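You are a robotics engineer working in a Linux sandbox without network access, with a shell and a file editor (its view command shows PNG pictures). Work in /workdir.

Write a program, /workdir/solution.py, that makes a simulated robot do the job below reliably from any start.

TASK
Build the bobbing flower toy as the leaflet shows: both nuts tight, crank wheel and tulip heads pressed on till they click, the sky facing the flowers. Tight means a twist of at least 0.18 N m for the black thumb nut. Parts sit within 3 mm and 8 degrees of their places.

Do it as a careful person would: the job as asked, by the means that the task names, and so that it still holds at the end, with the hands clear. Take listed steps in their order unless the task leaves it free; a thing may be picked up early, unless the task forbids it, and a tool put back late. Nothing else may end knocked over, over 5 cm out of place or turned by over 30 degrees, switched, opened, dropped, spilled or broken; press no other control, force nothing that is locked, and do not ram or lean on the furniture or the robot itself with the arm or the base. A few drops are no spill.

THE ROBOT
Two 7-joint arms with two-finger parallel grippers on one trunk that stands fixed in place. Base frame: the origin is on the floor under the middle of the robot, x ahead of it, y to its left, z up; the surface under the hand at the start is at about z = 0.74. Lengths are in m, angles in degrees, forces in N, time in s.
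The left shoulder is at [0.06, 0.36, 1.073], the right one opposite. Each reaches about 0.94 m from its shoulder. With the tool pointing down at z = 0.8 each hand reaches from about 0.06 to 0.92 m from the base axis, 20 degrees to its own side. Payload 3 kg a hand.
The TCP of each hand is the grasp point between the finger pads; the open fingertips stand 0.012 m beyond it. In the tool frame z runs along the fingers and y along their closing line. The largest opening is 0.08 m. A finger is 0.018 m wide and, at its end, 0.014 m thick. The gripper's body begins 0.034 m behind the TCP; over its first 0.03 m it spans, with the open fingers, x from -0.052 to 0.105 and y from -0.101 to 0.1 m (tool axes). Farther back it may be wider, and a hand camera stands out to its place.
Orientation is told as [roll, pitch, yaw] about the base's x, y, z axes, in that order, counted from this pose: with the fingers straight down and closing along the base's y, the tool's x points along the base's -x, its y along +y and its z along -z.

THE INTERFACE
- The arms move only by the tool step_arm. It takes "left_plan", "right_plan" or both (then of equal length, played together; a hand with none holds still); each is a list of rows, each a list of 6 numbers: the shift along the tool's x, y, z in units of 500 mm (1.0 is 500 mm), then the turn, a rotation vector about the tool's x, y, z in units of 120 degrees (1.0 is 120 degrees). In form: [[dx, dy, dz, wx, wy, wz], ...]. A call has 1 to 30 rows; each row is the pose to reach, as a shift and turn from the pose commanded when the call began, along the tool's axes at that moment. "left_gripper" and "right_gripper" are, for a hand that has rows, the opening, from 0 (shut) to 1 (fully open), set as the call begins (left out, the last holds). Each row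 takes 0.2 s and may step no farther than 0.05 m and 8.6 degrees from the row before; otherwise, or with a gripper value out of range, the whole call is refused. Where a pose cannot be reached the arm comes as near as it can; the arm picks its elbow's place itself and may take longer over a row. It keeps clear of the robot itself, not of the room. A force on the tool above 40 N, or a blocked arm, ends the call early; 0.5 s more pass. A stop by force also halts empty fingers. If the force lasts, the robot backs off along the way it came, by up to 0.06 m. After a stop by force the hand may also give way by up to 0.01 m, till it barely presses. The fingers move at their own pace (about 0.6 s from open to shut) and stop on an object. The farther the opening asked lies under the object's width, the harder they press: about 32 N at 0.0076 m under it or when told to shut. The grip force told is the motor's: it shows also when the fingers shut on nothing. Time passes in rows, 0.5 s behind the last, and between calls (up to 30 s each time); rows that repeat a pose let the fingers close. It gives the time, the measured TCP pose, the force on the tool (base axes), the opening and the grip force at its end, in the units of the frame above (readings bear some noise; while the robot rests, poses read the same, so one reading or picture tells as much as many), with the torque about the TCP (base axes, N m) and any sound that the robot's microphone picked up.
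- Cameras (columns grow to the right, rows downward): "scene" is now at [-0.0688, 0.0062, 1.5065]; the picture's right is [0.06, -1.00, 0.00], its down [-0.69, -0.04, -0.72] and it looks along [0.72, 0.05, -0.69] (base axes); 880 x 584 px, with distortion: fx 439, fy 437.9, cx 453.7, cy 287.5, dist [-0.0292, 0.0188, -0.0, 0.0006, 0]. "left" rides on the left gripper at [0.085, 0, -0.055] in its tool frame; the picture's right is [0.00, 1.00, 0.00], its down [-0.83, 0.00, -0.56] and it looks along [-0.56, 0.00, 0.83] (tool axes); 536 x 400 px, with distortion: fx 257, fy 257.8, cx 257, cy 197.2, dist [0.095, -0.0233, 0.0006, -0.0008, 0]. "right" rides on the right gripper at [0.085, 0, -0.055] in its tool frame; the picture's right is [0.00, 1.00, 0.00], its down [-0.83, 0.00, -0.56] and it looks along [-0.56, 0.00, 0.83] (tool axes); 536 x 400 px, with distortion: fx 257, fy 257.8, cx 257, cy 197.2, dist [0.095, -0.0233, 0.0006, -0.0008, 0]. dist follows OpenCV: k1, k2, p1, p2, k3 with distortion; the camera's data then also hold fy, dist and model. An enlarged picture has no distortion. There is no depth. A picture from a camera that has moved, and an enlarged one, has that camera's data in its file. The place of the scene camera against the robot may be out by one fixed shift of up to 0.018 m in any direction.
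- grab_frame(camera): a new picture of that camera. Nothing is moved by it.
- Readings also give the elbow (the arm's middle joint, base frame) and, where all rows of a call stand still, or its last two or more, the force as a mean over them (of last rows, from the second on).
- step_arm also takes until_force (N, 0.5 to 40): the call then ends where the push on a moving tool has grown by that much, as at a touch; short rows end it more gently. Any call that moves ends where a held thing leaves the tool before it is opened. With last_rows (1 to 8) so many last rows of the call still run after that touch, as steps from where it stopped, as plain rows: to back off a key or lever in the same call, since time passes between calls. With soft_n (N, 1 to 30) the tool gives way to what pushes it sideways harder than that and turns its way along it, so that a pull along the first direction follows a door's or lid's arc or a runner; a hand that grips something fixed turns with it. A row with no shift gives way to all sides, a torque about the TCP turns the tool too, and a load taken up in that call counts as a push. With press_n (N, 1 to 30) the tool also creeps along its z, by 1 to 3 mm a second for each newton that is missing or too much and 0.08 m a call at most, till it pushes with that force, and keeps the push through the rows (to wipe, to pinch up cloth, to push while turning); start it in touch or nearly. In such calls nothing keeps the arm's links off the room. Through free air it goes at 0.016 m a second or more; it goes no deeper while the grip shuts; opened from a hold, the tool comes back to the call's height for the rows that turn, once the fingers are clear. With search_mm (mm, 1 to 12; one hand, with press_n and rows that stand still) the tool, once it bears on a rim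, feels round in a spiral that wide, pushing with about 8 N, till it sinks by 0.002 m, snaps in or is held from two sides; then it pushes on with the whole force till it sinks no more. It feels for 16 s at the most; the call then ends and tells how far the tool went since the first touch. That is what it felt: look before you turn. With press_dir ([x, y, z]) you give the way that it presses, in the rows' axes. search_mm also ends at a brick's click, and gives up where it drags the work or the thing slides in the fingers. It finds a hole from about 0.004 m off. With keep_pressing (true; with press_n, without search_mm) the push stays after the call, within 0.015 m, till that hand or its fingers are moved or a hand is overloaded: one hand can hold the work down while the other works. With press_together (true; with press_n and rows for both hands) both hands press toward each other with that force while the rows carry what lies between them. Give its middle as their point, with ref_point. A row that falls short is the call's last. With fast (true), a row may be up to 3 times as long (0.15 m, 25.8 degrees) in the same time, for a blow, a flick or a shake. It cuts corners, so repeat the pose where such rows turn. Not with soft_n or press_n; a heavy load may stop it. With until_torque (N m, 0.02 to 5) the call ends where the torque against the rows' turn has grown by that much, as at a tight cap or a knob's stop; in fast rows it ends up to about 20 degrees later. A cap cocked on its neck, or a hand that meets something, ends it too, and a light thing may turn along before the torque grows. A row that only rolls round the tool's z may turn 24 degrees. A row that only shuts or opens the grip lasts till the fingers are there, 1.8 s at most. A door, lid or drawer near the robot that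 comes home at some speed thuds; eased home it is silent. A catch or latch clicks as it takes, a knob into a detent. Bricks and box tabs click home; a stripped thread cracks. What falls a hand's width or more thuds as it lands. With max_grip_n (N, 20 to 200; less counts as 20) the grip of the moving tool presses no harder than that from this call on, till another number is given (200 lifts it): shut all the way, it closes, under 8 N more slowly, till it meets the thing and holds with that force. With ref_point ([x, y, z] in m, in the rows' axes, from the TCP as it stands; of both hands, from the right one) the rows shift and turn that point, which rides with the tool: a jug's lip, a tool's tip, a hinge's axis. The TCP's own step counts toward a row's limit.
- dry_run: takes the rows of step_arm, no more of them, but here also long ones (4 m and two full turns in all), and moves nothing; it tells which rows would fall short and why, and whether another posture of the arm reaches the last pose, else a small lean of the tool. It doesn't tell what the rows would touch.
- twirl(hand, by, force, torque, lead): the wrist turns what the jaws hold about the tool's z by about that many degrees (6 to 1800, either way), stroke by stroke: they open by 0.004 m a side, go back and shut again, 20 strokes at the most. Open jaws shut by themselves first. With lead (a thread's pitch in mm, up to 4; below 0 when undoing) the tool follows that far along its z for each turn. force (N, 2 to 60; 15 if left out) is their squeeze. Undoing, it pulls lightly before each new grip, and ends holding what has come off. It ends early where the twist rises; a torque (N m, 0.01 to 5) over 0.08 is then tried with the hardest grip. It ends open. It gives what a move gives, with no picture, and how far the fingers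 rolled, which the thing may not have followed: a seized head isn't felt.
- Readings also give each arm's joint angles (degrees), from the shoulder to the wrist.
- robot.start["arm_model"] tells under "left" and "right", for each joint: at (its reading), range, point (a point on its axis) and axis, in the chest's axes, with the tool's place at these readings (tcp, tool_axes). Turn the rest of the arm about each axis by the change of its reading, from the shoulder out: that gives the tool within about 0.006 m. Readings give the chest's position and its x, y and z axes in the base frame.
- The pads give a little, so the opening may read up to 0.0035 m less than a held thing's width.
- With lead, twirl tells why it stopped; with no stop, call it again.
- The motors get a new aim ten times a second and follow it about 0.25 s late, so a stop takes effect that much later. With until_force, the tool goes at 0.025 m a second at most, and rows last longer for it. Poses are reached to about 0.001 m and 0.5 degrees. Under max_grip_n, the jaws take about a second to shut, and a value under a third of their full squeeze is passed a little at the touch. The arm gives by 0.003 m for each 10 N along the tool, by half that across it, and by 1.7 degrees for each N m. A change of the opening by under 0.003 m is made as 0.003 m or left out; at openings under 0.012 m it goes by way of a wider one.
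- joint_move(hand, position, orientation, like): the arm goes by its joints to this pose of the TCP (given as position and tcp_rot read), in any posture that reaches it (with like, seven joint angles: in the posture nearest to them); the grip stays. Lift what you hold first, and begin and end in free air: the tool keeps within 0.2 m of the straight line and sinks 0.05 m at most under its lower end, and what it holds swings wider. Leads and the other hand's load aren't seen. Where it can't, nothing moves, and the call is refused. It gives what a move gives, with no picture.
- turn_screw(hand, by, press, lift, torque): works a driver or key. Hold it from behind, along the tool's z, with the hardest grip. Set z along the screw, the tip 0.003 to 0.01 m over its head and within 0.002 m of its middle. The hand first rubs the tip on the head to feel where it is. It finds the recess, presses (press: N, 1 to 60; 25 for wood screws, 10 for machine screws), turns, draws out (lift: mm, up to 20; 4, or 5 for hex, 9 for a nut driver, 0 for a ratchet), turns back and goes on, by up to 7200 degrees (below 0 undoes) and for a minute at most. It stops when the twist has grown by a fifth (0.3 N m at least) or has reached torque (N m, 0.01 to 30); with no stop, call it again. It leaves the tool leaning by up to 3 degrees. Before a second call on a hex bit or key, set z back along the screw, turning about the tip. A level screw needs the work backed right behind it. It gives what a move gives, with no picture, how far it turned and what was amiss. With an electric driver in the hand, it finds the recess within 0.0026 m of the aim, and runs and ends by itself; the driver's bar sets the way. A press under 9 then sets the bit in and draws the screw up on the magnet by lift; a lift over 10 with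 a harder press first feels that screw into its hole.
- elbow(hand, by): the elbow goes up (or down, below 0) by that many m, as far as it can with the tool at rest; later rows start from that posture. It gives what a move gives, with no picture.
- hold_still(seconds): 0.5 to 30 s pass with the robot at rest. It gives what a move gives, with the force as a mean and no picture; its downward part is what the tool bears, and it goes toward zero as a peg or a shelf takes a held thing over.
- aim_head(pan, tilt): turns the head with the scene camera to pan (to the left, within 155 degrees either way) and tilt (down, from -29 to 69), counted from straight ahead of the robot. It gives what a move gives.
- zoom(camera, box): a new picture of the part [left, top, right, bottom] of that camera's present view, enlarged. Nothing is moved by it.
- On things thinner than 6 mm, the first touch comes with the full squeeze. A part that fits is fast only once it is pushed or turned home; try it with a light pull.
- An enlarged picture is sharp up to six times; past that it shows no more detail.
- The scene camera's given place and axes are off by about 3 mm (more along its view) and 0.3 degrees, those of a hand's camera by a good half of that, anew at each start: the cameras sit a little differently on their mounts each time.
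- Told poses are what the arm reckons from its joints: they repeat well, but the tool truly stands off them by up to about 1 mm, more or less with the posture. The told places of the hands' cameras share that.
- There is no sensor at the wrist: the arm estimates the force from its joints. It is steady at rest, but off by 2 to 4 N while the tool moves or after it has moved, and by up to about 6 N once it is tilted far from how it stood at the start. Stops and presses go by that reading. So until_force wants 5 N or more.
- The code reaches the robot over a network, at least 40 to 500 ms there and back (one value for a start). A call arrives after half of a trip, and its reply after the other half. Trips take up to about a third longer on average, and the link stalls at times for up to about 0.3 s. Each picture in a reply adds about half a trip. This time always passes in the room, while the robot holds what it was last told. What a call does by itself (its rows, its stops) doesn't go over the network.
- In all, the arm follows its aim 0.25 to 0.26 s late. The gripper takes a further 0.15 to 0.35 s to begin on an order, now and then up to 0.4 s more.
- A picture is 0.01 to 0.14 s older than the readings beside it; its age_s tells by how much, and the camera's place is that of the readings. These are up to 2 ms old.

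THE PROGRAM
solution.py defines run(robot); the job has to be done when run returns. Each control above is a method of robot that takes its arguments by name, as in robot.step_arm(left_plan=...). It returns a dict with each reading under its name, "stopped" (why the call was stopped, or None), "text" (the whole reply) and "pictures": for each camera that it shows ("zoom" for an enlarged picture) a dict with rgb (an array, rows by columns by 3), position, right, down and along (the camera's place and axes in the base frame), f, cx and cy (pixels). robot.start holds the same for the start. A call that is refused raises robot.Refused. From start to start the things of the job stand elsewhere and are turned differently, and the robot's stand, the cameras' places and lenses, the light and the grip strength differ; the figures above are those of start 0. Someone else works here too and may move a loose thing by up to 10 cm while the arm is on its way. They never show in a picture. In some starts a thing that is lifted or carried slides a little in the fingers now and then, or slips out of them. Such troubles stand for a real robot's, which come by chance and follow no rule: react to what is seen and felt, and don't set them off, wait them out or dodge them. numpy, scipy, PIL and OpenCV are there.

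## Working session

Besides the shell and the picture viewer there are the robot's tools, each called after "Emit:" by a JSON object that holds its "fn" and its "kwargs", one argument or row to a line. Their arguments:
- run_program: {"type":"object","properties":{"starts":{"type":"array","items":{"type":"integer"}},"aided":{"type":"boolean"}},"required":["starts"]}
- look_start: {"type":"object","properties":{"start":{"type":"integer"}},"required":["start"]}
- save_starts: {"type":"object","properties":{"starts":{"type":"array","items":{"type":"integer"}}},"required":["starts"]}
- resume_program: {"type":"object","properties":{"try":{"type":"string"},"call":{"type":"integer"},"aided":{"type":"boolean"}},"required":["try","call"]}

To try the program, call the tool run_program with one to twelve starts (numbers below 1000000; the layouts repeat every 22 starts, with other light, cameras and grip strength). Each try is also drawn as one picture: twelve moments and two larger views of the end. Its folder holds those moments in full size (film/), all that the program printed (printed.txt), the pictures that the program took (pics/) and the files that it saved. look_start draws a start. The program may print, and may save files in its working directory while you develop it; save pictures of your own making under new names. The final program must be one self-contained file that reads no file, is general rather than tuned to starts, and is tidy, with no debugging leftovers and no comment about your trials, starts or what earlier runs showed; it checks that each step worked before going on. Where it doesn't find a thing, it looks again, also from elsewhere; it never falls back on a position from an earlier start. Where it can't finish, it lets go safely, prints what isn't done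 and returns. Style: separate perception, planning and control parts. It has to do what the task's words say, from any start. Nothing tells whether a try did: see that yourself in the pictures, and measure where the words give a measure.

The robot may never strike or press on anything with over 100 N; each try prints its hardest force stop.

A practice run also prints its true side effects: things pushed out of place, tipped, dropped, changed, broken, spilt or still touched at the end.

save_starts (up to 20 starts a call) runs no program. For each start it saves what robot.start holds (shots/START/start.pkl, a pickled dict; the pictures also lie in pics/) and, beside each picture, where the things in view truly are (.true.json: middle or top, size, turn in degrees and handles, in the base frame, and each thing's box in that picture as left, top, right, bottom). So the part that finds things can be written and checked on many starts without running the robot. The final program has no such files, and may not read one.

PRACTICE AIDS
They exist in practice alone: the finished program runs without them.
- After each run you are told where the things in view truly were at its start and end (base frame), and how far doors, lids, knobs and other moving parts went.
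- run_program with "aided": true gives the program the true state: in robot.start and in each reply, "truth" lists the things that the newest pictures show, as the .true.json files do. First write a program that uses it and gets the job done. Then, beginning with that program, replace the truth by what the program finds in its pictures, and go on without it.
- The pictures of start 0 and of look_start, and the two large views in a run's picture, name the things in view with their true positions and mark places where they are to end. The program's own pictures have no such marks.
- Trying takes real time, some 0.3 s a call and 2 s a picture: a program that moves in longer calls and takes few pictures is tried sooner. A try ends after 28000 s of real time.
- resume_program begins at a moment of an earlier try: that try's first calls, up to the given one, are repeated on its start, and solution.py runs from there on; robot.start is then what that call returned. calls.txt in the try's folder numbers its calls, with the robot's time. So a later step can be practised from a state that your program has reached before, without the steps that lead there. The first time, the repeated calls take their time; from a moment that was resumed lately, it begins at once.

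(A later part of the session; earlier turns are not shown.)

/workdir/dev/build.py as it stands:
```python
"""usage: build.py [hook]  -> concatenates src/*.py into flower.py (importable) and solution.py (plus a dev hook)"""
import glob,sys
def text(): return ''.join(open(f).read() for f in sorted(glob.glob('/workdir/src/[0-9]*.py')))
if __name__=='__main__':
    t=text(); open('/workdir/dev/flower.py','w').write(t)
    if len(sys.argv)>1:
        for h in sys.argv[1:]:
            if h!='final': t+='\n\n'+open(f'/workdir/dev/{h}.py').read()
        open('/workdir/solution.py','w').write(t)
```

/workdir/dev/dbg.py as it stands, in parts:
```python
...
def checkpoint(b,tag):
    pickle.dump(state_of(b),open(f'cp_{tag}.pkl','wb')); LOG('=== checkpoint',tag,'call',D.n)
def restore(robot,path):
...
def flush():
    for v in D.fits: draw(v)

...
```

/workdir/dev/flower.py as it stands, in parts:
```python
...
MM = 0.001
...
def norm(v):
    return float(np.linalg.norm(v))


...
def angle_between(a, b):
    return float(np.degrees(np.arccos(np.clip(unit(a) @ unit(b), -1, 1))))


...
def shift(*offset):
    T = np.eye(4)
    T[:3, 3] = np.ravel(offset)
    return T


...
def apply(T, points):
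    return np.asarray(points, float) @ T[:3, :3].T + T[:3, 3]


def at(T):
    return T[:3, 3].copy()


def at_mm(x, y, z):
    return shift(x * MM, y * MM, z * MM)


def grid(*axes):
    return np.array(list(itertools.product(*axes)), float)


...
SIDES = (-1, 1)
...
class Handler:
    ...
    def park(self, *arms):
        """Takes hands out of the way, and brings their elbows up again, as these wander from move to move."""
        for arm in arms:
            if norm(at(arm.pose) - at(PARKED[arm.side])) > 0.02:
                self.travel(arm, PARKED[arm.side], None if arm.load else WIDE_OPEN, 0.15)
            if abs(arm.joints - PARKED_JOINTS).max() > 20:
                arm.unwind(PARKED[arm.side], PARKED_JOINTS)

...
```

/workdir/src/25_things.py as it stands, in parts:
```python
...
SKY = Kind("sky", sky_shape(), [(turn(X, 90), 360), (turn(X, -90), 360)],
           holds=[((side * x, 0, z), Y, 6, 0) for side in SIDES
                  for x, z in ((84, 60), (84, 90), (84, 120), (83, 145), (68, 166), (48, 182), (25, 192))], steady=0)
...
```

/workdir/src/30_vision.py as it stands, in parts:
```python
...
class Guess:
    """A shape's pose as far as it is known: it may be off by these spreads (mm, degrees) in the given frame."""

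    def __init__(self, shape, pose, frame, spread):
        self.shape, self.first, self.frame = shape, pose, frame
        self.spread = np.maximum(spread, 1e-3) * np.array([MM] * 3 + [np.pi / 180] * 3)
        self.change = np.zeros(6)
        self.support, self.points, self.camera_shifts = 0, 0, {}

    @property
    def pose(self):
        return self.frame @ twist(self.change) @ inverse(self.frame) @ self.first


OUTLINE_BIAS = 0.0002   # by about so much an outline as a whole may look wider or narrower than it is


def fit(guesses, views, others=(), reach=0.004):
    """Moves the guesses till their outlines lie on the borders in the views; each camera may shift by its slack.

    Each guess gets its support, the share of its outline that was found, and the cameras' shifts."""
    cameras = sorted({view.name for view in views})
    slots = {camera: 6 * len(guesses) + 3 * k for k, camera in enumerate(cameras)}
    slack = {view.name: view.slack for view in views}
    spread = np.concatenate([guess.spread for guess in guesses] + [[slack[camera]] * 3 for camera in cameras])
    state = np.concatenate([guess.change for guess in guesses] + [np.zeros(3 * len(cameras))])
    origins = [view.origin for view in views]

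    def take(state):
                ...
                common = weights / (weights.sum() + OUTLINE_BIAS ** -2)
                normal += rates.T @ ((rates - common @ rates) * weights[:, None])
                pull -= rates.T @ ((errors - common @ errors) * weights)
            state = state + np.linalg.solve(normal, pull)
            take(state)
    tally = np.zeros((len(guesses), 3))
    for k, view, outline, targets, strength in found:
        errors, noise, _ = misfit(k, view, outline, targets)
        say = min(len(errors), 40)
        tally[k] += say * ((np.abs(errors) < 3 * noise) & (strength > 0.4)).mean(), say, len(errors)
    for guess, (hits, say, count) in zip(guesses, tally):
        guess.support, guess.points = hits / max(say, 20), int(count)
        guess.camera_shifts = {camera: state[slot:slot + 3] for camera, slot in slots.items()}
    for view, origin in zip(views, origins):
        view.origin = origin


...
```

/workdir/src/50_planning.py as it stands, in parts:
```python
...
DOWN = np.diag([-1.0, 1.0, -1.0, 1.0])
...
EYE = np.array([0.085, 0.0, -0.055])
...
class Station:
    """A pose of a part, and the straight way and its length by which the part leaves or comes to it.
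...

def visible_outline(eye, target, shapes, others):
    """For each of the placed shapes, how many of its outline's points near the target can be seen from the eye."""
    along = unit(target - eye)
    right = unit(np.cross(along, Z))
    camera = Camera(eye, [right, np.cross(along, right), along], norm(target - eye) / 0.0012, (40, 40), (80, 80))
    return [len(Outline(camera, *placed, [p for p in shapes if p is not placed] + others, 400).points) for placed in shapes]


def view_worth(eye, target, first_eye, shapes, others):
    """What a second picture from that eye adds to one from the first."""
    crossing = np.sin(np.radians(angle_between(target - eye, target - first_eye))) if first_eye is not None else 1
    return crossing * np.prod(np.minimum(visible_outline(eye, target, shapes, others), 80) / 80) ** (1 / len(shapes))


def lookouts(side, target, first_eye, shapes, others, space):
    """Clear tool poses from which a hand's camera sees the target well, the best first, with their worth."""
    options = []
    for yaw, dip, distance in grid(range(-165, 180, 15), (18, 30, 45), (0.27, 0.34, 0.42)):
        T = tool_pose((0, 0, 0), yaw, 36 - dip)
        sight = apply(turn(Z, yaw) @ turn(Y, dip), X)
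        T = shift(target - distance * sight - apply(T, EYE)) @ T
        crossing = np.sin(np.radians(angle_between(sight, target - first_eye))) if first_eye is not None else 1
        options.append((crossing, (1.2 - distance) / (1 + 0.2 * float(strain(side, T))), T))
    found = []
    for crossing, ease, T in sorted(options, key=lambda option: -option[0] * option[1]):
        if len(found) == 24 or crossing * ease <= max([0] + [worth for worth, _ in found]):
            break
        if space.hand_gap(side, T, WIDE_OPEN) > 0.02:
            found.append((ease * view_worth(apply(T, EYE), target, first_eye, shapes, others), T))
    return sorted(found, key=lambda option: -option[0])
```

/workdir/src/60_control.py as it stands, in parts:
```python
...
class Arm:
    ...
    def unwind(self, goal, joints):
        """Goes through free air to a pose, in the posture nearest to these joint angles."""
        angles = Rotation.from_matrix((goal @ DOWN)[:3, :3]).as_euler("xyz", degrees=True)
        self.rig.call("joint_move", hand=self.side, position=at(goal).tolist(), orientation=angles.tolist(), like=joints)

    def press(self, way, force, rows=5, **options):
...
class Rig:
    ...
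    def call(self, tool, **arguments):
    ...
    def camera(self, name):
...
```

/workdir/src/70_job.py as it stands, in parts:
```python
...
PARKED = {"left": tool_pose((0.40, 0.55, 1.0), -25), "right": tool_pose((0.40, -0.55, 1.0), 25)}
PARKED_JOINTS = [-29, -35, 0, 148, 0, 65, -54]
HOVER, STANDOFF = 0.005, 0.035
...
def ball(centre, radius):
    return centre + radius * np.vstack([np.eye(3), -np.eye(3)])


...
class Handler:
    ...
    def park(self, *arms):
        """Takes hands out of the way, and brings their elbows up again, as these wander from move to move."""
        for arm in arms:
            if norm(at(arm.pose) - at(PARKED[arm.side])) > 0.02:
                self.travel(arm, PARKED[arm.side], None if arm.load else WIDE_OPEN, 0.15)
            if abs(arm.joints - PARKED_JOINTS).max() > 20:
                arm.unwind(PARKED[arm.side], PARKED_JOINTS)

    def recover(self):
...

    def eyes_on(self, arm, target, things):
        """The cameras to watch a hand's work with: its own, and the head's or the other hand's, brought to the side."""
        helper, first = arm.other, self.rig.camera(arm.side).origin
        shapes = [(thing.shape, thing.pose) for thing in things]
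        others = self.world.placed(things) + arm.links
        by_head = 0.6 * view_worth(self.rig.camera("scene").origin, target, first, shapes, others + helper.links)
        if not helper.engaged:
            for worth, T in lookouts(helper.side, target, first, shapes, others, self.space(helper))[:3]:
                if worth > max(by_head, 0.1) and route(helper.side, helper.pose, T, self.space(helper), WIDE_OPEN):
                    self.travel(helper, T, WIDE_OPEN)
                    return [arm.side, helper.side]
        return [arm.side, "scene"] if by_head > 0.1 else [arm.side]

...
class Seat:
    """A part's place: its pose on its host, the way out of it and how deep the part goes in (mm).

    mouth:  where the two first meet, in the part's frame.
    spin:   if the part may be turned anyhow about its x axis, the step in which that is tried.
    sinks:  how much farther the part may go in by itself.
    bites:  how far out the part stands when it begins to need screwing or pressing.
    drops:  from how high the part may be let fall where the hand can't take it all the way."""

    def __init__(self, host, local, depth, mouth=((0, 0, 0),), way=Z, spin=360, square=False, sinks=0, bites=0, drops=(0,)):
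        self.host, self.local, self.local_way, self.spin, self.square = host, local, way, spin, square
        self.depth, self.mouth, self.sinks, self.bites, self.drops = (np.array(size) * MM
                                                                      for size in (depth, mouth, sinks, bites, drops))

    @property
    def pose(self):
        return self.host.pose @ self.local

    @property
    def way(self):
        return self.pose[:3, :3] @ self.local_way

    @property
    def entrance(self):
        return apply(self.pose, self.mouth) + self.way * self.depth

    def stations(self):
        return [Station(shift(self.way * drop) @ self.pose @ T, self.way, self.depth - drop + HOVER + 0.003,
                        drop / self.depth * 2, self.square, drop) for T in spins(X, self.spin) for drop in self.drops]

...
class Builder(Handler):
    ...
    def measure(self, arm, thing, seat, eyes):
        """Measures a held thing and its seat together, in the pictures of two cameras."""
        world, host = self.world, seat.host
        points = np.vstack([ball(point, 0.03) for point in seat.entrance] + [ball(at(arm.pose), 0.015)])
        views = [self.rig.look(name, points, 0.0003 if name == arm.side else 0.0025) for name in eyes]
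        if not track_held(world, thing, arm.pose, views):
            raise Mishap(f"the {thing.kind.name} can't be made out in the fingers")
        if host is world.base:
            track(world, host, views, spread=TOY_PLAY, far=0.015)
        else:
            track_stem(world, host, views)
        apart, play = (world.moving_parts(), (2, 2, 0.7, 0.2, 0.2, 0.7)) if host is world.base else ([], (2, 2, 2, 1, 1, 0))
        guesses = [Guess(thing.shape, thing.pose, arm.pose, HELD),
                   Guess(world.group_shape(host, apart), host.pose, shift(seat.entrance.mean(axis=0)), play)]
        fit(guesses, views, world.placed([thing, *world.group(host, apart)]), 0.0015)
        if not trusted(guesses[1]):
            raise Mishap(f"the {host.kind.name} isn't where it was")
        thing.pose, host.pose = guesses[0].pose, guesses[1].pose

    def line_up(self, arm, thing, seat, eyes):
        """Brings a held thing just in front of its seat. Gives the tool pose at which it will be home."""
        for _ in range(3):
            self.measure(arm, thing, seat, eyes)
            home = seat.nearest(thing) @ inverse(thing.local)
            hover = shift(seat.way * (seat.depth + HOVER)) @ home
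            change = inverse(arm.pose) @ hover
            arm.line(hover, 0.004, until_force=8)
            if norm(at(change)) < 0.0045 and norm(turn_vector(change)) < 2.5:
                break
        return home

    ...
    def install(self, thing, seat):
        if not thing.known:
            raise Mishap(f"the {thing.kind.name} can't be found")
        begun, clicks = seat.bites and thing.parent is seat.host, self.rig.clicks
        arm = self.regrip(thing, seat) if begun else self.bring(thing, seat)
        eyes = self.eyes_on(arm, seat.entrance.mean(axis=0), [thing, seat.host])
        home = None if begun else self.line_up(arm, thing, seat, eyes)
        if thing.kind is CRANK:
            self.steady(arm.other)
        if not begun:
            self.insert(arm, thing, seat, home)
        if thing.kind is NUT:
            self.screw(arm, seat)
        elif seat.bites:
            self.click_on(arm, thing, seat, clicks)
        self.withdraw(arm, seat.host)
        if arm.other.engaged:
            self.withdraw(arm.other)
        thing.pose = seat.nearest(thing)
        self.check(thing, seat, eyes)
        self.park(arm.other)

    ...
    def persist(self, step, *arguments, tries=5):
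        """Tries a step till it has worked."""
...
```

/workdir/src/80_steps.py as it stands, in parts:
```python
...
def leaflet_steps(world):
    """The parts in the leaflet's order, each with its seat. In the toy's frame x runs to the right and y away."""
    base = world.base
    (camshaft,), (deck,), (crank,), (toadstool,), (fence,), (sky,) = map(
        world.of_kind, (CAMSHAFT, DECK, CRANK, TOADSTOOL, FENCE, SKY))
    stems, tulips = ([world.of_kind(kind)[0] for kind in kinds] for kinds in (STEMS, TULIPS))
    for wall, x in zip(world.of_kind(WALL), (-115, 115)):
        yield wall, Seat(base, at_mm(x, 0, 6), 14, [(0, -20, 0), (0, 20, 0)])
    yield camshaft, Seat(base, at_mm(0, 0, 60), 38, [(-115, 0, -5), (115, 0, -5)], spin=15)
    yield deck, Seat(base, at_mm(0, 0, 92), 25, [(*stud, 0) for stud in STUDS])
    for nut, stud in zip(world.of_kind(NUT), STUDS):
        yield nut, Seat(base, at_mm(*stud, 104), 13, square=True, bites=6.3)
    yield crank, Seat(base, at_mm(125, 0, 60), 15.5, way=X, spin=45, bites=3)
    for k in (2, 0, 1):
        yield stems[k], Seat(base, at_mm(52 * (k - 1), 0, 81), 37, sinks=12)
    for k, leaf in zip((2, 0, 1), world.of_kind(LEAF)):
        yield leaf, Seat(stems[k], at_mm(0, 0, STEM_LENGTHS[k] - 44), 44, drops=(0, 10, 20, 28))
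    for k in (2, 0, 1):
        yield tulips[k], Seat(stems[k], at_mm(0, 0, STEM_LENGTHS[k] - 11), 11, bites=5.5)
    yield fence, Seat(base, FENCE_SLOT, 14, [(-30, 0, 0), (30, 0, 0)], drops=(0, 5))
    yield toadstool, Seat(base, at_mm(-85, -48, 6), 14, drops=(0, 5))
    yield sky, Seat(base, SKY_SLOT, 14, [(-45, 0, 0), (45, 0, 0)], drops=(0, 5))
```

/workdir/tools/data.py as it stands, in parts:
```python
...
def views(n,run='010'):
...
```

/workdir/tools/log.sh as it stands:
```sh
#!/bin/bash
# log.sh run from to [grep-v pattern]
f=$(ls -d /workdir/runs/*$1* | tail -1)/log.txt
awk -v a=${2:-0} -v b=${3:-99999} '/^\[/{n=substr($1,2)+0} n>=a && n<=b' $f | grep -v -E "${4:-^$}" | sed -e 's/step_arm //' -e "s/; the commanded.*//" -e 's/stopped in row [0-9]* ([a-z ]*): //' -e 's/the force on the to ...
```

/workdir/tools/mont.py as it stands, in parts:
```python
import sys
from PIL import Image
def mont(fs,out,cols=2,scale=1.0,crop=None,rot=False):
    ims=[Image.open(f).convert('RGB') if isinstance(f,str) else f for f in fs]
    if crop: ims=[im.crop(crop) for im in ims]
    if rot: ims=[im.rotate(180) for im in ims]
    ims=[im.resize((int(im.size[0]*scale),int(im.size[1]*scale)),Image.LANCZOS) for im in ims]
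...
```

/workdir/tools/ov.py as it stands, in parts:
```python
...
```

View /workdir/pics/a.png

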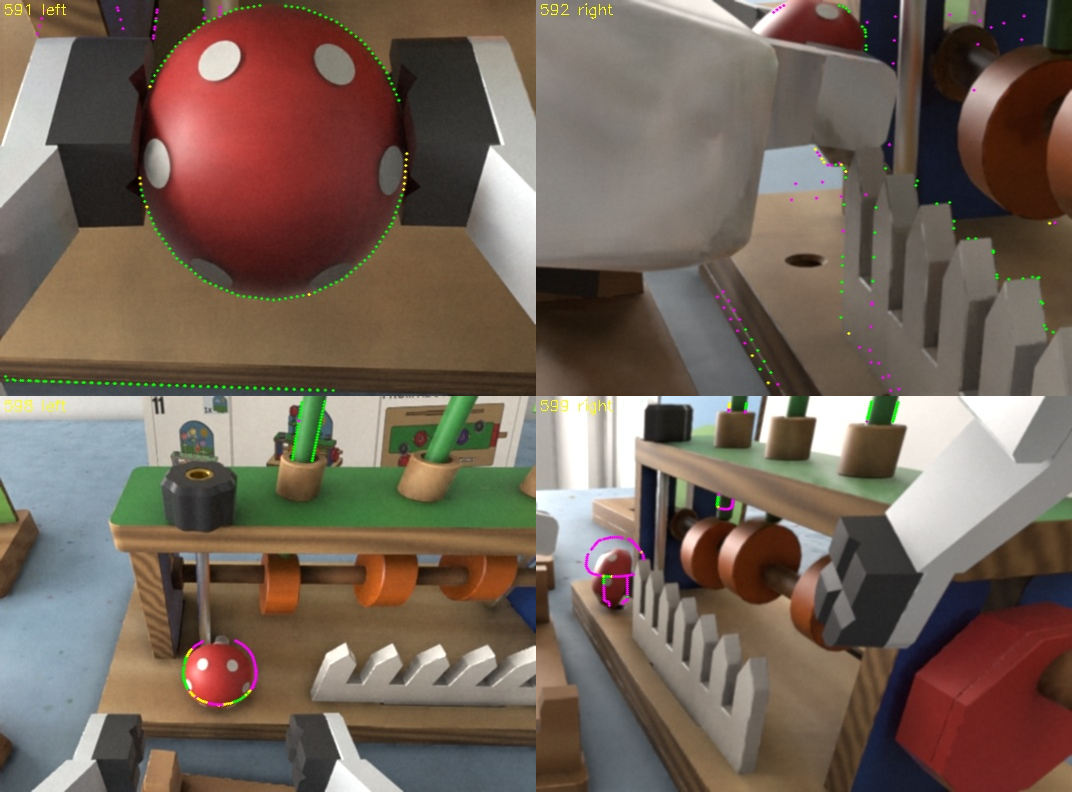

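```bash
cd /workdir && python - <<'EOF'
def sub(p,*pairs):
    s=open(p).read()
    for a,b in pairs:
        assert s.count(a)==1,(p,a,s.count(a)); s=s.replace(a,b)
    open(p,'w').write(s)
open('tools/sub.py','w').write('''def sub(p,*pairs):
    import glob
    p=glob.glob(f'/workdir/src/{p}*.py')[0] if p.isdigit() else p
    s=open(p).read()
    for a,b in pairs:
        assert s.count(a)==1,(p,a,s.count(a)); s=s.replace(a,b)
    open(p,'w').write(s)
def between(p,a,b,new):
    import glob
    p=glob.glob(f'/workdir/src/{p}*.py')[0] if p.isdigit() else p
    s=open(p).read(); assert s.count(a)==1,(a,s.count(a)); i=s.index(a); j=s.index(b,i) if b else len(s)
    open(p,'w').write(s[:i]+new+s[j:])
''')
sub('src/30_vision.py',
("""        say = min(len(errors), 40)
        tally[k] += say * ((np.abs(errors) < 3 * noise) & (strength > 0.4)).mean(), say, len(errors)
    for guess, (hits, say, count) in zip(guesses, tally):
        guess.support, guess.points = hits / max(say, 20), int(count)
""","""        say, share = min(len(errors), 40), ((np.abs(errors) < 3 * noise) & (strength > 0.4)).mean()
        tally[k] += say * np.log(max(share, 0.08)), say, len(errors)
    for guess, (logs, say, count) in zip(guesses, tally):
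        guess.support, guess.points = np.exp(logs / max(say, 1)) * min(say / 20, 1), int(count)
"""),
("Each guess gets its support, the share of its outline that was found, and the cameras' shifts.","Each guess gets the cameras' shifts and its support: the share of its outline that was found, as a geometric mean\n    over the views."))
sub('src/50_planning.py',
('''def visible_outline(eye, target, shapes, others):
    """For each of the placed shapes, how many of its outline's points near the target can be seen from the eye."""
''','''def visible_outline(eye, scope, shapes, others):
    """For each of the placed shapes, how many of its outline's points within a scope (centre, radius) the eye sees."""
    target, radius = scope
'''),
("norm(target - eye) / 0.0012, (40, 40)","40 * norm(target - eye) / radius, (40, 40)"),
("def view_worth(eye, target, first_eye, shapes, others):","def view_worth(eye, scope, first_eye, shapes, others):"),
("""    crossing = np.sin(np.radians(angle_between(target - eye, target - first_eye))) if first_eye is not None else 1
    return crossing * np.prod(np.minimum(visible_outline(eye, target, shapes, others), 80) / 80)""","""    crossing = np.sin(np.radians(angle_between(scope[0] - eye, scope[0] - first_eye))) if first_eye is not None else 1
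    return crossing * np.prod(np.minimum(visible_outline(eye, scope, shapes, others), 80) / 80)"""),
("""def lookouts(side, target, first_eye, shapes, others, space):
    \"\"\"Clear tool poses from which a hand's camera sees the target well, the best first, with their worth.\"\"\"
    options = []
""","""def lookouts(side, scope, first_eye, shapes, others, space):
    \"\"\"Clear tool poses from which a hand's camera sees the scope well, the best first, with their worth.\"\"\"
    (target, radius), options = scope, []
"""),
("grid(range(-165, 180, 15), (18, 30, 45), (0.27, 0.34, 0.42)):","grid(range(-165, 180, 15), (18, 30, 45), 1.25 * radius + np.array([0.21, 0.28, 0.36])):"),
("view_worth(apply(T, EYE), target, first_eye","view_worth(apply(T, EYE), scope, first_eye"))
sub('src/70_job.py',
("def eyes_on(self, arm, target, things):","def eyes_on(self, arm, scope, things):"),
('self.rig.camera("scene").origin, target, first','self.rig.camera("scene").origin, scope, first'),
("lookouts(helper.side, target, first","lookouts(helper.side, scope, first"),
("""    drops:  from how high the part may be let fall where the hand can't take it all the way.\"\"\"

    def __init__(self, host, local, depth, mouth=((0, 0, 0),), way=Z, spin=360, square=False, sinks=0, bites=0, drops=(0,)):
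        self.host, self.local, self.local_way, self.spin, self.square = host, local, way, spin, square
        self.depth, self.mouth, self.sinks, self.bites, self.drops = (np.array(size) * MM
                                                                      for size in (depth, mouth, sinks, bites, drops))
""","""    drops:  from how high the part may be let fall where the hand can't take it all the way.
    pause:  how far in front of the seat the part waits to be measured.
    watch:  how far above the mouth, and how far around, the cameras watch it.\"\"\"

    def __init__(self, host, local, depth, mouth=((0, 0, 0),), way=Z, spin=360, square=False, sinks=0, bites=0, drops=(0,),
                 pause=8, watch=(0, 48)):
        self.host, self.local, self.local_way, self.spin, self.square = host, local, way, spin, square
        self.depth, self.mouth, self.sinks, self.bites, self.drops, self.pause, self.watch = (
            np.array(size) * MM for size in (depth, mouth, sinks, bites, drops, pause, watch))
"""),
("""    def stations(self):
        return [Station(shift(self.way * drop) @ self.pose @ T, self.way, self.depth - drop + HOVER + 0.003,
""","""    @property
    def scope(self):
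        return self.entrance.mean(axis=0) + self.way * self.watch[0], self.watch[1]

    def stations(self):
        return [Station(shift(self.way * drop) @ self.pose @ T, self.way, self.depth - drop + self.pause,
"""),
("""        points = np.vstack([ball(point, 0.03) for point in seat.entrance] + [ball(at(arm.pose), 0.015)])
""","""        (centre, radius), fingers = seat.scope, ball(at(arm.pose), 0.015)
        points = np.vstack([*[ball(point, 0.03) for point in seat.entrance], ball(centre, radius - 0.018), fingers])
"""),
("eyes = self.eyes_on(arm, seat.entrance.mean(axis=0), [thing, seat.host])","eyes = self.eyes_on(arm, seat.scope, [thing, seat.host])"),
("""            if abs(arm.joints - PARKED_JOINTS).max() > 20:
                arm.unwind(PARKED[arm.side], PARKED_JOINTS)
""","""            for _ in range(3):
                if abs(arm.joints - PARKED_JOINTS).max() > 25 and not arm.unwind(PARKED[arm.side], PARKED_JOINTS):
                    arm.raise_elbow()
"""),
("PARKED_JOINTS = [-29, -35, 0, 148, 0, 65, -54]","PARKED_JOINTS = [-22, -25, -8, 152, -4, 53, -51]"))
sub('src/60_control.py',
('''        """Goes through free air to a pose, in the posture nearest to these joint angles."""
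        angles = Rotation.from_matrix((goal @ DOWN)[:3, :3]).as_euler("xyz", degrees=True)
        self.rig.call("joint_move", hand=self.side, position=at(goal).tolist(), orientation=angles.tolist(), like=joints)
''','''        """Goes through free air to a pose, in the posture nearest to these joint angles; False if there is no way."""
        angles = Rotation.from_matrix((goal @ DOWN)[:3, :3]).as_euler("xyz", degrees=True)
        try:
            self.rig.call("joint_move", hand=self.side, position=at(goal).tolist(), orientation=angles.tolist(), like=joints)
        except Mishap:
            return False
        return True

    def raise_elbow(self):
        self.rig.call("elbow", hand=self.side, by=0.15)
'''))
sub('src/80_steps.py',("at_mm(-85, -48, 6), 14, drops=(0, 5))","at_mm(-85, -48, 6), 14, drops=(0, 5), pause=20)"),
("[(-45, 0, 0), (45, 0, 0)], drops=(0, 5))","[(-45, 0, 0), (45, 0, 0)], drops=(0, 5), pause=30, watch=(100, 140))"))
sub('src/25_things.py',("holds=[((side * x, 0, z), Y, 6, 0) for side in SIDES","holds=[((side * x, 0, z), Y, 6, x / 25) for side in SIDES"))
EOF
cat > dev/t3.py <<'EOF'
def run(robot):
    b=restore(robot,'/workdir/runs/039_start0/cp_i16.pkl'); w=b.world
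    S=list(leaflet_steps(w))
    try:
        for k,(t,s) in enumerate(S):
            if 17<=k<=18:
                b.persist(b.install,t,s,tries=2); checkpoint(b,f'i{k}')
    except Mishap as e: print('MISHAP',e)
    finally: flush()
EOF
python dev/build.py dbg t3
```

```text
(no output)
```

Emit:
{"fn": "resume_program", "kwargs": {
  "try": "039_start0",
  "call": 554
}}

```text
start 0: the program ran to its end; ended at 1887 s after 33 calls; force stops 0; side effects: none; picture: runs/040_start0/film.png
truly, at the start (base frame, m): crank toy base middle [0.785, 0.074, 0.798], turned -91.0 degrees; blue side wall middle [0.634, 0.351, 0.791], turned -95.0 degrees; blue side wall middle [0.628, 0.293, 0.791], turned -95.0 degrees; camshaft middle [0.658, 0.033, 0.773], turned 99.0 degrees; green deck middle [0.579, 0.025, 0.753], turned -91.0 degrees; medium green stem middle [0.867, -0.256, 0.809], turned -90.0 degrees; leaf pair middle [0.739, -0.136, 0.747], turned -75.0 degrees; long green stem middle [0.867, -0.164, 0.821], turned -90.0 degrees; leaf pair middle [0.551, -0.146, 0.747], turned -109.0 degrees; short green stem middle [0.867, -0.21, 0.798], turned -90.0 degrees; leaf pair middle [0.624, -0.319, 0.747], turned -56.0 degrees; red toadstool middle [0.867, -0.118, 0.784], turned -90.0 degrees; white fence middle [0.805, 0.37, 0.775], turned -97.0 degrees; sky board middle [0.867, 0.363, 0.852], turned -97.0 degrees; black thumb nut middle [0.627, -0.156, 0.748], turned -71.0 degrees; black thumb nut middle [0.619, -0.235, 0.748], turned -107.0 degrees
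truly, at the end (base frame, m): crank toy base middle [0.727, 0.013, 0.798], turned -90.0 degrees; blue side wall middle [0.727, 0.128, 0.789], turned -90.0 degrees; blue side wall middle [0.727, -0.102, 0.789], turned -90.0 degrees; camshaft middle [0.726, 0.007, 0.801], turned 0.0 degrees; green deck middle [0.727, 0.012, 0.845], turned -90.0 degrees; medium green stem middle [0.728, 0.064, 0.873], turned -58.0 degrees; leaf pair middle [0.731, 0.011, 0.93], turned -105.0 degrees; long green stem middle [0.73, 0.012, 0.893], turned -101.0 degrees; leaf pair middle [0.729, -0.038, 0.881], turned -90.0 degrees; short green stem middle [0.728, -0.039, 0.868], turned -88.0 degrees; leaf pair middle [0.728, 0.064, 0.897], turned -57.0 degrees; red toadstool middle [0.652, -0.153, 0.752], turned 130.0 degrees; white fence middle [0.677, -0.017, 0.773], turned -90.0 degrees; sky board middle [0.841, 0.371, 0.852], turned -83.0 degrees; black thumb nut middle [0.707, 0.105, 0.852], turned -29.0 degrees; black thumb nut middle [0.747, -0.079, 0.852], turned -163.0 degrees
Trouble: the toadstool slipped out of the fingers.
Trouble: no hand can bring the toadstool to its place.
MISHAP no hand can bring the toadstool to its place
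```

```bash
cd /workdir && W=200 tools/log.sh 040 554 700 '^\[[0-9]* [0-9]*s\]     fit \[[0-9]*\] [a-z ]* s(0\.[7-9]|1)' | head -70; python tools/ov.py 040 3 0.8
```

```text
[554] install toadstool
[554] plan toadstool
[554] -> plan 
 pick right [ 870.1 -118.4 793.6] yaw 31 lean 30>31 open 56 back [-24. -14. 48.] cost 0.5 in-part [ 0. 0. 34.]
 place right [ 550.7 -120. 756.1] yaw 180 lean 39>-0 open 56 back [-35. 0. 43.] cost 0.0 in-part [ 0. 0. 34.] 5.2s
[554] take toadstool
[555] left 23 {left_gripper: 1.0} [ 479. 331.5 1000.9] yaw -65 lean 15>33 F [-2. -0.9 0.8] o 79.8 (J, [58, -33, -53, 152, -50, 49, -23]) 
[556] left 13 {} [ 399.9 550.2 1001.3] yaw -25 lean 1>84 F [-3.2 2. -1.4] o 79.8 
[557] joint_move left 0 {position: [0.4, 0.55, 1.0], orientation: [0.0, 0.0, -25.0], like: [-22, -25, -8, 152, -4, 53, -51]} [ 399.9 550.3 1000.1] yaw -25 lean 0>-160 F [-1.2 -0.8 1.1] o 79.8 (J, [-18
[558] right 19 {right_gripper: 0.7} [ 762.3 -213.2 1001.5] yaw 29 lean 24>30 F [-0.8 0.4 -0.3] o 56.0 (J, [5, 24, 7, 104, 10, 30, -26]) 
[559] right 14 {} [ 846.4 -131.2 841.3] yaw 31 lean 30>31 F [-0.2 -0.5 0.4] o 56.0 
[561] right 1 {} [ 849.7 -128.6 832.6] yaw 30 lean 29>32 F [-0.5 -1. 0.1] o 56.0 
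[562] right 7 {until_force: 8} [ 869.3 -118.2 792.7] yaw 31 lean 29>31 F [1.1 0.5 0.3] o 56.0 
[564] right 5 {until_force: 8} [ 866.8 -120. 795.4] yaw 31 lean 27>31 F [ 0.7 0. -0.5] o 56.0 
[565] right 1 {right_gripper: 0.0} [ 866.8 -120.1 795.4] yaw 30 lean 27>31 F [ 0.7 0. -0.5] o 32.2 
[566] right 6 {} [ 866.7 -120.3 830.5] yaw 30 lean 27>31 F [-0.1 -0.7 -0.3] o 32.2 
[566] put_down toadstool
[566] approach
[567] right 22 {} [ 633.1 -119.9 951.4] yaw 141 lean 35>6 F [ 0.5 -0.1 1.4] o 32.2 (J, [25, 15, -7, 128, -58, 6, -66]) 
[568] right 16 {} [ 551.3 -119.6 798. ] yaw 180 lean 39>-0 F [0. 0.4 0.3] o 32.2 (J, [31, 28, -6, 126, -125, 17, -32]) 
[570] right 6 {until_force: 8} [ 550.3 -119.9 764.2] yaw -179 lean 40>1 F [ 0.1 -0.7 -0.1] o 32.2 
[571] right 10 {until_force: 6} [ 550.1 -119.9 756.9] yaw -179 lean 41>1 F [ 0.2 0. -0.1] o 32.2 STOP touch
[571] withdraw right
[572] right 1 {right_gripper: 0.7} [ 550.1 -119.9 756.9] yaw -179 lean 41>1 F [ 0.3 0.1 -0.7] o 56.3 
[573] right 10 {} [ 515.8 -119.4 799.1] yaw -179 lean 41>1 F [ 0.2 -0.3 0.2] o 56.3 
[573] plan toadstool
[573] -> plan 
 pick left [ 550.7 -120. 756.1] yaw -1 lean 9>10 open 56 back [-9. -2. 54.] cost 0.0 in-part [ 0. 0. 34.]
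 place left [678. 96.6 786.8] yaw 180 lean 60>0 open 47 back [-48. -0. 28.] cost 1.0 in-part [ 0. 0. 34.] 1.5s
[573] take toadstool
[574] right 30 {right_gripper: 1.0} [ 438.1 -406.8 1120.6] yaw 77 lean 14>1 F [-0.9 0.1 0. ] o 80.1 (J, [18, -44, -23, 152, -18, 57, -70]) 
[575] right 18 {} [ 399.4 -550.4 1000.4] yaw 25 lean 0>-155 F [-0.5 0. -0.3] o 80.1 (J, [2, -26, -31, 153, -17, 51, -41]) 
[576] left 18 {left_gripper: 0.7} [ 498.5 82.1 1000.5] yaw -8 lean 6>10 F [-0.3 2.3 0. ] o 55.6 (J, [2, -2, 31, 133, -5, 44, 28]) 
[577] left 18 {} [ 542.6 -120.8 810.3] yaw -1 lean 9>9 F [-2.2 -1.1 0.8] o 55.6 (J, [24, 45, 24, 98, -39, 40, 70]) 
[579] left 1 {} [ 542.9 -122.4 800.6] yaw 1 lean 9>17 F [-1. 1.6 2.1] o 55.6 
[580] left 7 {until_force: 8} [ 548.9 -120.5 755.2] yaw 1 lean 9>17 F [-2.6 -0.2 1.9] o 55.6 
[582] left 1 {left_gripper: 0.0} [ 549.1 -120.3 755.2] yaw 1 lean 9>18 F [-2.3 0. 1.2] o 32.2 
[583] left 3 {} [ 549.3 -120.3 770.5] yaw 1 lean 9>18 F [ 0.1 0.6 -1.9] o 32.2 
[583] approach
[584] left 27 {} [629.2 14.8 931. ] yaw -112 lean 41>1 F [-1.9 -0.4 -1.2] o 0.0 (J, [10, 25, 23, 115, -84, 28, -11]) STOP the held thing left the tool
[584] KEYS [(heard, thud)]
[584] TEXT heard: thud | the held thing left the tool
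[584] !! approach the toadstool slipped out of the fingers
[584] !! install the toadstool slipped out of the fingers
[584] recover
[584] survey
[585] left 21 {left_gripper: 1.0} [ 433.9 469.6 1000.3] yaw -38 lean 6>3 F [-0.1 0.5 -0.8] o 79.4 (J, [-11, -25, -6, 158, -2, 41, -54]) 
[586] left 8 {} [ 400.4 550.3 1000.5] yaw -25 lean 0>-160 F [-1.7 -0.9 -0.8] o 79.4 
[587] install toadstool
[587] plan toadstool
[587] !! plan no hand can bring the toadstool to its place
[587] !! install no hand can bring the toadstool to its place
/workdir/runs/040_start0 6
```

View /workdir/pics/a.png

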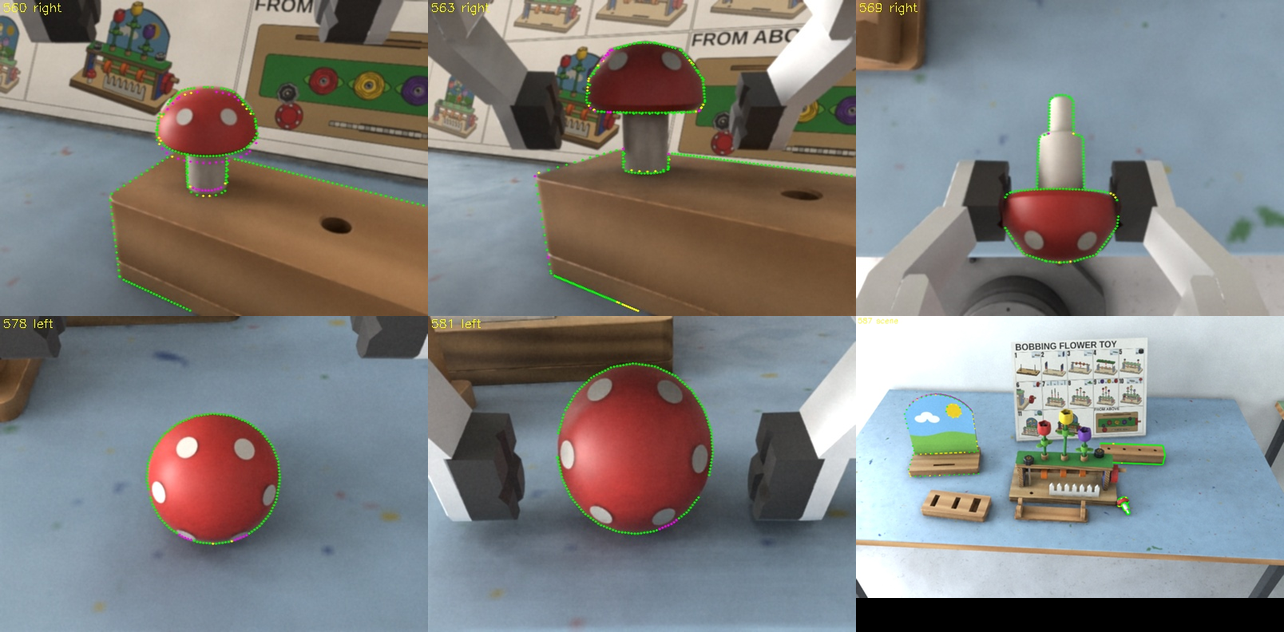

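```bash
cd /workdir && cat > dev/t3.py <<'EOF'
def run(robot):
    b=restore(robot,'/workdir/runs/039_start0/cp_i17.pkl'); w=b.world
    S=list(leaflet_steps(w))
    try:
        for k,(t,s) in enumerate(S):
            if 18<=k<=18:
                b.persist(b.install,t,s,tries=2); checkpoint(b,f'i{k}')
        b.park(*b.arms.values())
    except Mishap as e: print('MISHAP',e)
    finally: flush()
EOF
python dev/build.py dbg t3
```

```text
(no output)
```

Emit:
{"fn": "resume_program", "kwargs": {
  "try": "039_start0",
  "call": 601
}}

```text
start 0: the program ran to its end; ended at 2007 s after 30 calls; force stops 0; side effects: none; picture: runs/041_start0/film.png
truly, at the start (base frame, m): crank toy base middle [0.785, 0.074, 0.798], turned -91.0 degrees; blue side wall middle [0.634, 0.351, 0.791], turned -95.0 degrees; blue side wall middle [0.628, 0.293, 0.791], turned -95.0 degrees; camshaft middle [0.658, 0.033, 0.773], turned 99.0 degrees; green deck middle [0.579, 0.025, 0.753], turned -91.0 degrees; medium green stem middle [0.867, -0.256, 0.809], turned -90.0 degrees; leaf pair middle [0.739, -0.136, 0.747], turned -75.0 degrees; long green stem middle [0.867, -0.164, 0.821], turned -90.0 degrees; leaf pair middle [0.551, -0.146, 0.747], turned -109.0 degrees; short green stem middle [0.867, -0.21, 0.798], turned -90.0 degrees; leaf pair middle [0.624, -0.319, 0.747], turned -56.0 degrees; red toadstool middle [0.867, -0.118, 0.784], turned -90.0 degrees; white fence middle [0.805, 0.37, 0.775], turned -97.0 degrees; sky board middle [0.867, 0.363, 0.852], turned -97.0 degrees; black thumb nut middle [0.627, -0.156, 0.748], turned -71.0 degrees; black thumb nut middle [0.619, -0.235, 0.748], turned -107.0 degrees
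truly, at the end (base frame, m): crank toy base middle [0.727, 0.013, 0.798], turned -90.0 degrees; blue side wall middle [0.727, 0.128, 0.789], turned -90.0 degrees; blue side wall middle [0.727, -0.102, 0.789], turned -90.0 degrees; camshaft middle [0.726, 0.007, 0.801], turned 0.0 degrees; green deck middle [0.727, 0.012, 0.845], turned -90.0 degrees; medium green stem middle [0.728, 0.064, 0.873], turned -58.0 degrees; leaf pair middle [0.731, 0.011, 0.93], turned -105.0 degrees; long green stem middle [0.73, 0.012, 0.893], turned -101.0 degrees; leaf pair middle [0.729, -0.038, 0.881], turned -89.0 degrees; short green stem middle [0.728, -0.039, 0.868], turned -88.0 degrees; leaf pair middle [0.728, 0.065, 0.897], turned -57.0 degrees; red toadstool middle [0.682, 0.096, 0.772], turned -102.0 degrees; white fence middle [0.677, -0.017, 0.773], turned -90.0 degrees; sky board middle [0.779, 0.013, 0.85], turned -90.0 degrees; black thumb nut middle [0.707, 0.105, 0.852], turned -29.0 degrees; black thumb nut middle [0.747, -0.079, 0.852], turned -163.0 degrees
```

```bash
cd /workdir && W=200 tools/log.sh 041 554 700 '^\[[0-9]* [0-9]*s\]     fit \[[0-9]*\] [a-z ]* s(0\.[7-9]|1)' | head -70; python tools/ov.py 041 3 0.8
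```

```text
[601] install sky
[601] plan sky
[601] -> plan 
 pick left [824.8 395.1 939.3] yaw -83 lean 15>-76 open 66 back [-4. 14. 53.] cost 0.0 in-part [-25. 0. 192.]
 place left [779.2 37.2 944. ] yaw -90 lean 15>-90 open 19 back [ 0. 14. 53.] cost 1.7 in-part [-25. -0. 192.] 1.0s
[601] take sky
[602] left 30 {left_gripper: 0.825} [813.1 393.8 993.8] yaw -87 lean 15>-63 F [-0.1 -0.2 1.7] o 66.1 (J, [-30, 44, 35, 76, -11, 60, -86]) 
[603] left 6 {} [820.9 409. 992.7] yaw -83 lean 15>-75 F [-0.1 -1.6 0.3] o 66.1 
[605] left 1 {} [821.1 405.4 981. ] yaw -83 lean 15>-75 F [-1.1 -1.6 0.8] o 66.1 
[606] left 7 {until_force: 8} [822.8 394.6 939.5] yaw -84 lean 16>-76 F [-0.6 0.3 2.8] o 66.1 
[608] left 4 {until_force: 8} [824.5 394.6 938.5] yaw -84 lean 16>-77 F [-2.3 0.3 3.2] o 66.1 
[609] left 1 {left_gripper: 0.0} [824.8 394.6 938.6] yaw -84 lean 16>-77 F [-1.8 0.1 3.3] o 5.9 
[610] left 5 {} [823.3 394.4 969. ] yaw -84 lean 16>-77 F [-0.5 1. -2.7] o 5.9 
[610] approach
[611] left 24 {} [ 779.8 37. 1017.5] yaw -90 lean 15>-90 F [-1.4 -1.2 0.9] o 5.9 (J, [2, 52, 36, 57, -15, 71, -62]) 
[613] left 7 {until_force: 8} [779.5 36.8 981.6] yaw -90 lean 13>-90 F [-2. -0.5 0.1] o 5.9 
[613] eyes_on left
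[614] right 20 {right_gripper: 1.0} [ 708.9 -200.7 1065.8] yaw 72 lean 9>-105 F [-0.5 0.6 1.7] o 80.1 (J, [7, 25, 11, 84, -13, 76, -51]) 
[615] right 6 {} [ 728.2 -176.7 1065.4] yaw 75 lean 9>-104 F [-1.5 -0.6 1.4] o 80.1 
[615] -> eyes_on [left, right] 4.8s
[615] measure left sky
[617] fit [616, 617] sky s0.99 n165 d[-0.2 -0. -0.3 0.3 1.8 -0. ] {right: [-0.1, 1.0, -1.9]}
[617] fit [616, 617] grp s0.80 n161 d[-0.3 0.6 -0.7 -0. 0. -0.4] {right: [-0.2, 0.3, 0.7]}
[617] fit [616, 617] sky s0.99 n168 d[ 0.2 0. -0.2 -0. 0.5 -0. ] | grp s0.79 n158 d[ 0. -0. -0.1 -0. -0. 0. ] {right: [-0.2, 0.2, 0.6]}
[618] left 10 {until_force: 8} [779. 38. 955.3] yaw -91 lean 15>-91 F [-0.9 -0.7 0.8] o 5.9 
[618] measure left sky
[620] fit [619, 620] sky s0.94 n166 d[-0.7 -0.1 -1.2 -0.1 -0.4 0.1] {right: [-0.3, 1.4, -1.7]}
[620] fit [619, 620] grp s0.79 n163 d[-0.6 0.1 -0.4 -0. 0.1 -0. ] {right: [-0.7, 0.2, 0.1]}
[620] fit [619, 620] sky s0.95 n167 d[ 0.1 -0. -0.3 0. 0.2 0. ] | grp s0.81 n168 d[0.2 0.2 0.3 0. 0. 0.1] {right: [-0.4, -0.1, 1.0]}
[621] left 4 {until_force: 8} [779.6 37.6 953. ] yaw -90 lean 16>-90 F [-1.1 0.2 0.9] o 5.9 
[621] insert left sky
[622] left 13 {until_force: 7} [779.5 37.3 938. ] yaw -90 lean 15>-90 F [-0.9 -0.7 0.2] o 5.9 
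[622] withdraw left base
[623] left 1 {left_gripper: 0.237} [779.3 37.8 938.1] yaw -90 lean 15>-90 F [-2.2 -1.9 0.1] o 18.9 
[624] left 10 {} [779.4 51.5 991.4] yaw -90 lean 15>-90 F [-1.3 0.6 -0.2] o 18.9 
[624] check sky
[626] fit [625, 626] grp s0.76 n183 d[ 0.4 -0.5 0.1 0.1 0. -0. ] {left: [0.5, -0.8, -0.2], right: [-0.6, 0.9, -0.3]}
[626] fit [625, 626] grp s0.85 n142 d[-0.2 0.6 5.4 -2.2 0.4 0. ] {left: [0.1, 0.2, -2.3], right: [-0.8, -0.4, -0.7]}
[626] fit [625, 626] grp s0.82 n142 d[-0.4 0.4 0.9 -2.3 0.7 0. ] {left: [0.2, -0.3, -0.7], right: [-0.6, -0.1, 0.1]}
[626] fit [625, 626] grp s0.67 n114 d[-1.1 0.3 3.6 -1.6 -0.5 0. ] {left: [0.6, -0.0, -0.4], right: [-0.9, -1.1, -1.6]}
[626] fit [625, 626] grp s0.75 n119 d[ 0.2 0.2 -0.4 -1.7 -2. 0. ] {left: [0.5, -0.6, 0.6], right: [-0.7, 0.7, -0.4]}
[626] fit [625, 626] grp s0.84 n157 d[ 0.2 -0. -0.4 -0.7 -0.7 0. ] {left: [0.5, -0.4, -0.2], right: [-0.4, 0.5, 0.4]}
[626] fit [625, 626] grp s0.85 n156 d[ 0.6 -0.2 -4.7 -0.9 -0.9 0. ] {left: [0.4, -0.7, 1.2], right: [-0.2, 1.3, 1.4]}
[626] fit [625, 626] sky s0.99 n149 d[-0.2 0.6 0.8 0.5 -0.1 0.2] {left: [0.4, -0.6, 1.3], right: [-0.3, 0.3, -1.5]}
[626] fit [625, 626] sky s0.98 n138 d[-0.4 -0.8 -2.9 -0. -0.1 0.1] {left: [0.3, -0.2, 0.6], right: [-0.0, 0.7, 0.1]}
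[626] misfit sky out 0.8 beside 0.6 askew 0.5
[627] right 22 {right_gripper: 1.0} [ 401. -551.6 1022.2] yaw 25 lean 0>70 F [-1. -0.6 0. ] o 80.1 (J, [-17, -24, -12, 151, -6, 53, -50]) 
[628] right 4 {} [ 399.9 -549.8 1000.2] yaw 25 lean 0>70 F [-0.3 -0.7 0. ] o 80.1 
[628] === checkpoint i18 call 628
[629] left 18 {left_gripper: 1.0} [490.9 432.9 999. ] yaw -41 lean 4>-87 F [-0.9 -0.8 0. ] o 80.1 (J, [-39, -15, 28, 144, 14, 50, -62]) 
[630] left 10 {} [ 400.6 549. 1001.3] yaw -25 lean 0>0 F [-2.2 0.4 -0.1] o 80.1 
[631] joint_move left 0 {position: [0.4, 0.55, 1.0], orientation: [0.0, 0.0, -25.0], like: [-22, -25, -8, 152, -4, 53, -51]} [400.2 550.3 999.9] yaw -25 lean 0>110 F [-0.7 -1.4 0.3] o 80.1 (J, [-18, -
/workdir/runs/041_start0 9
```

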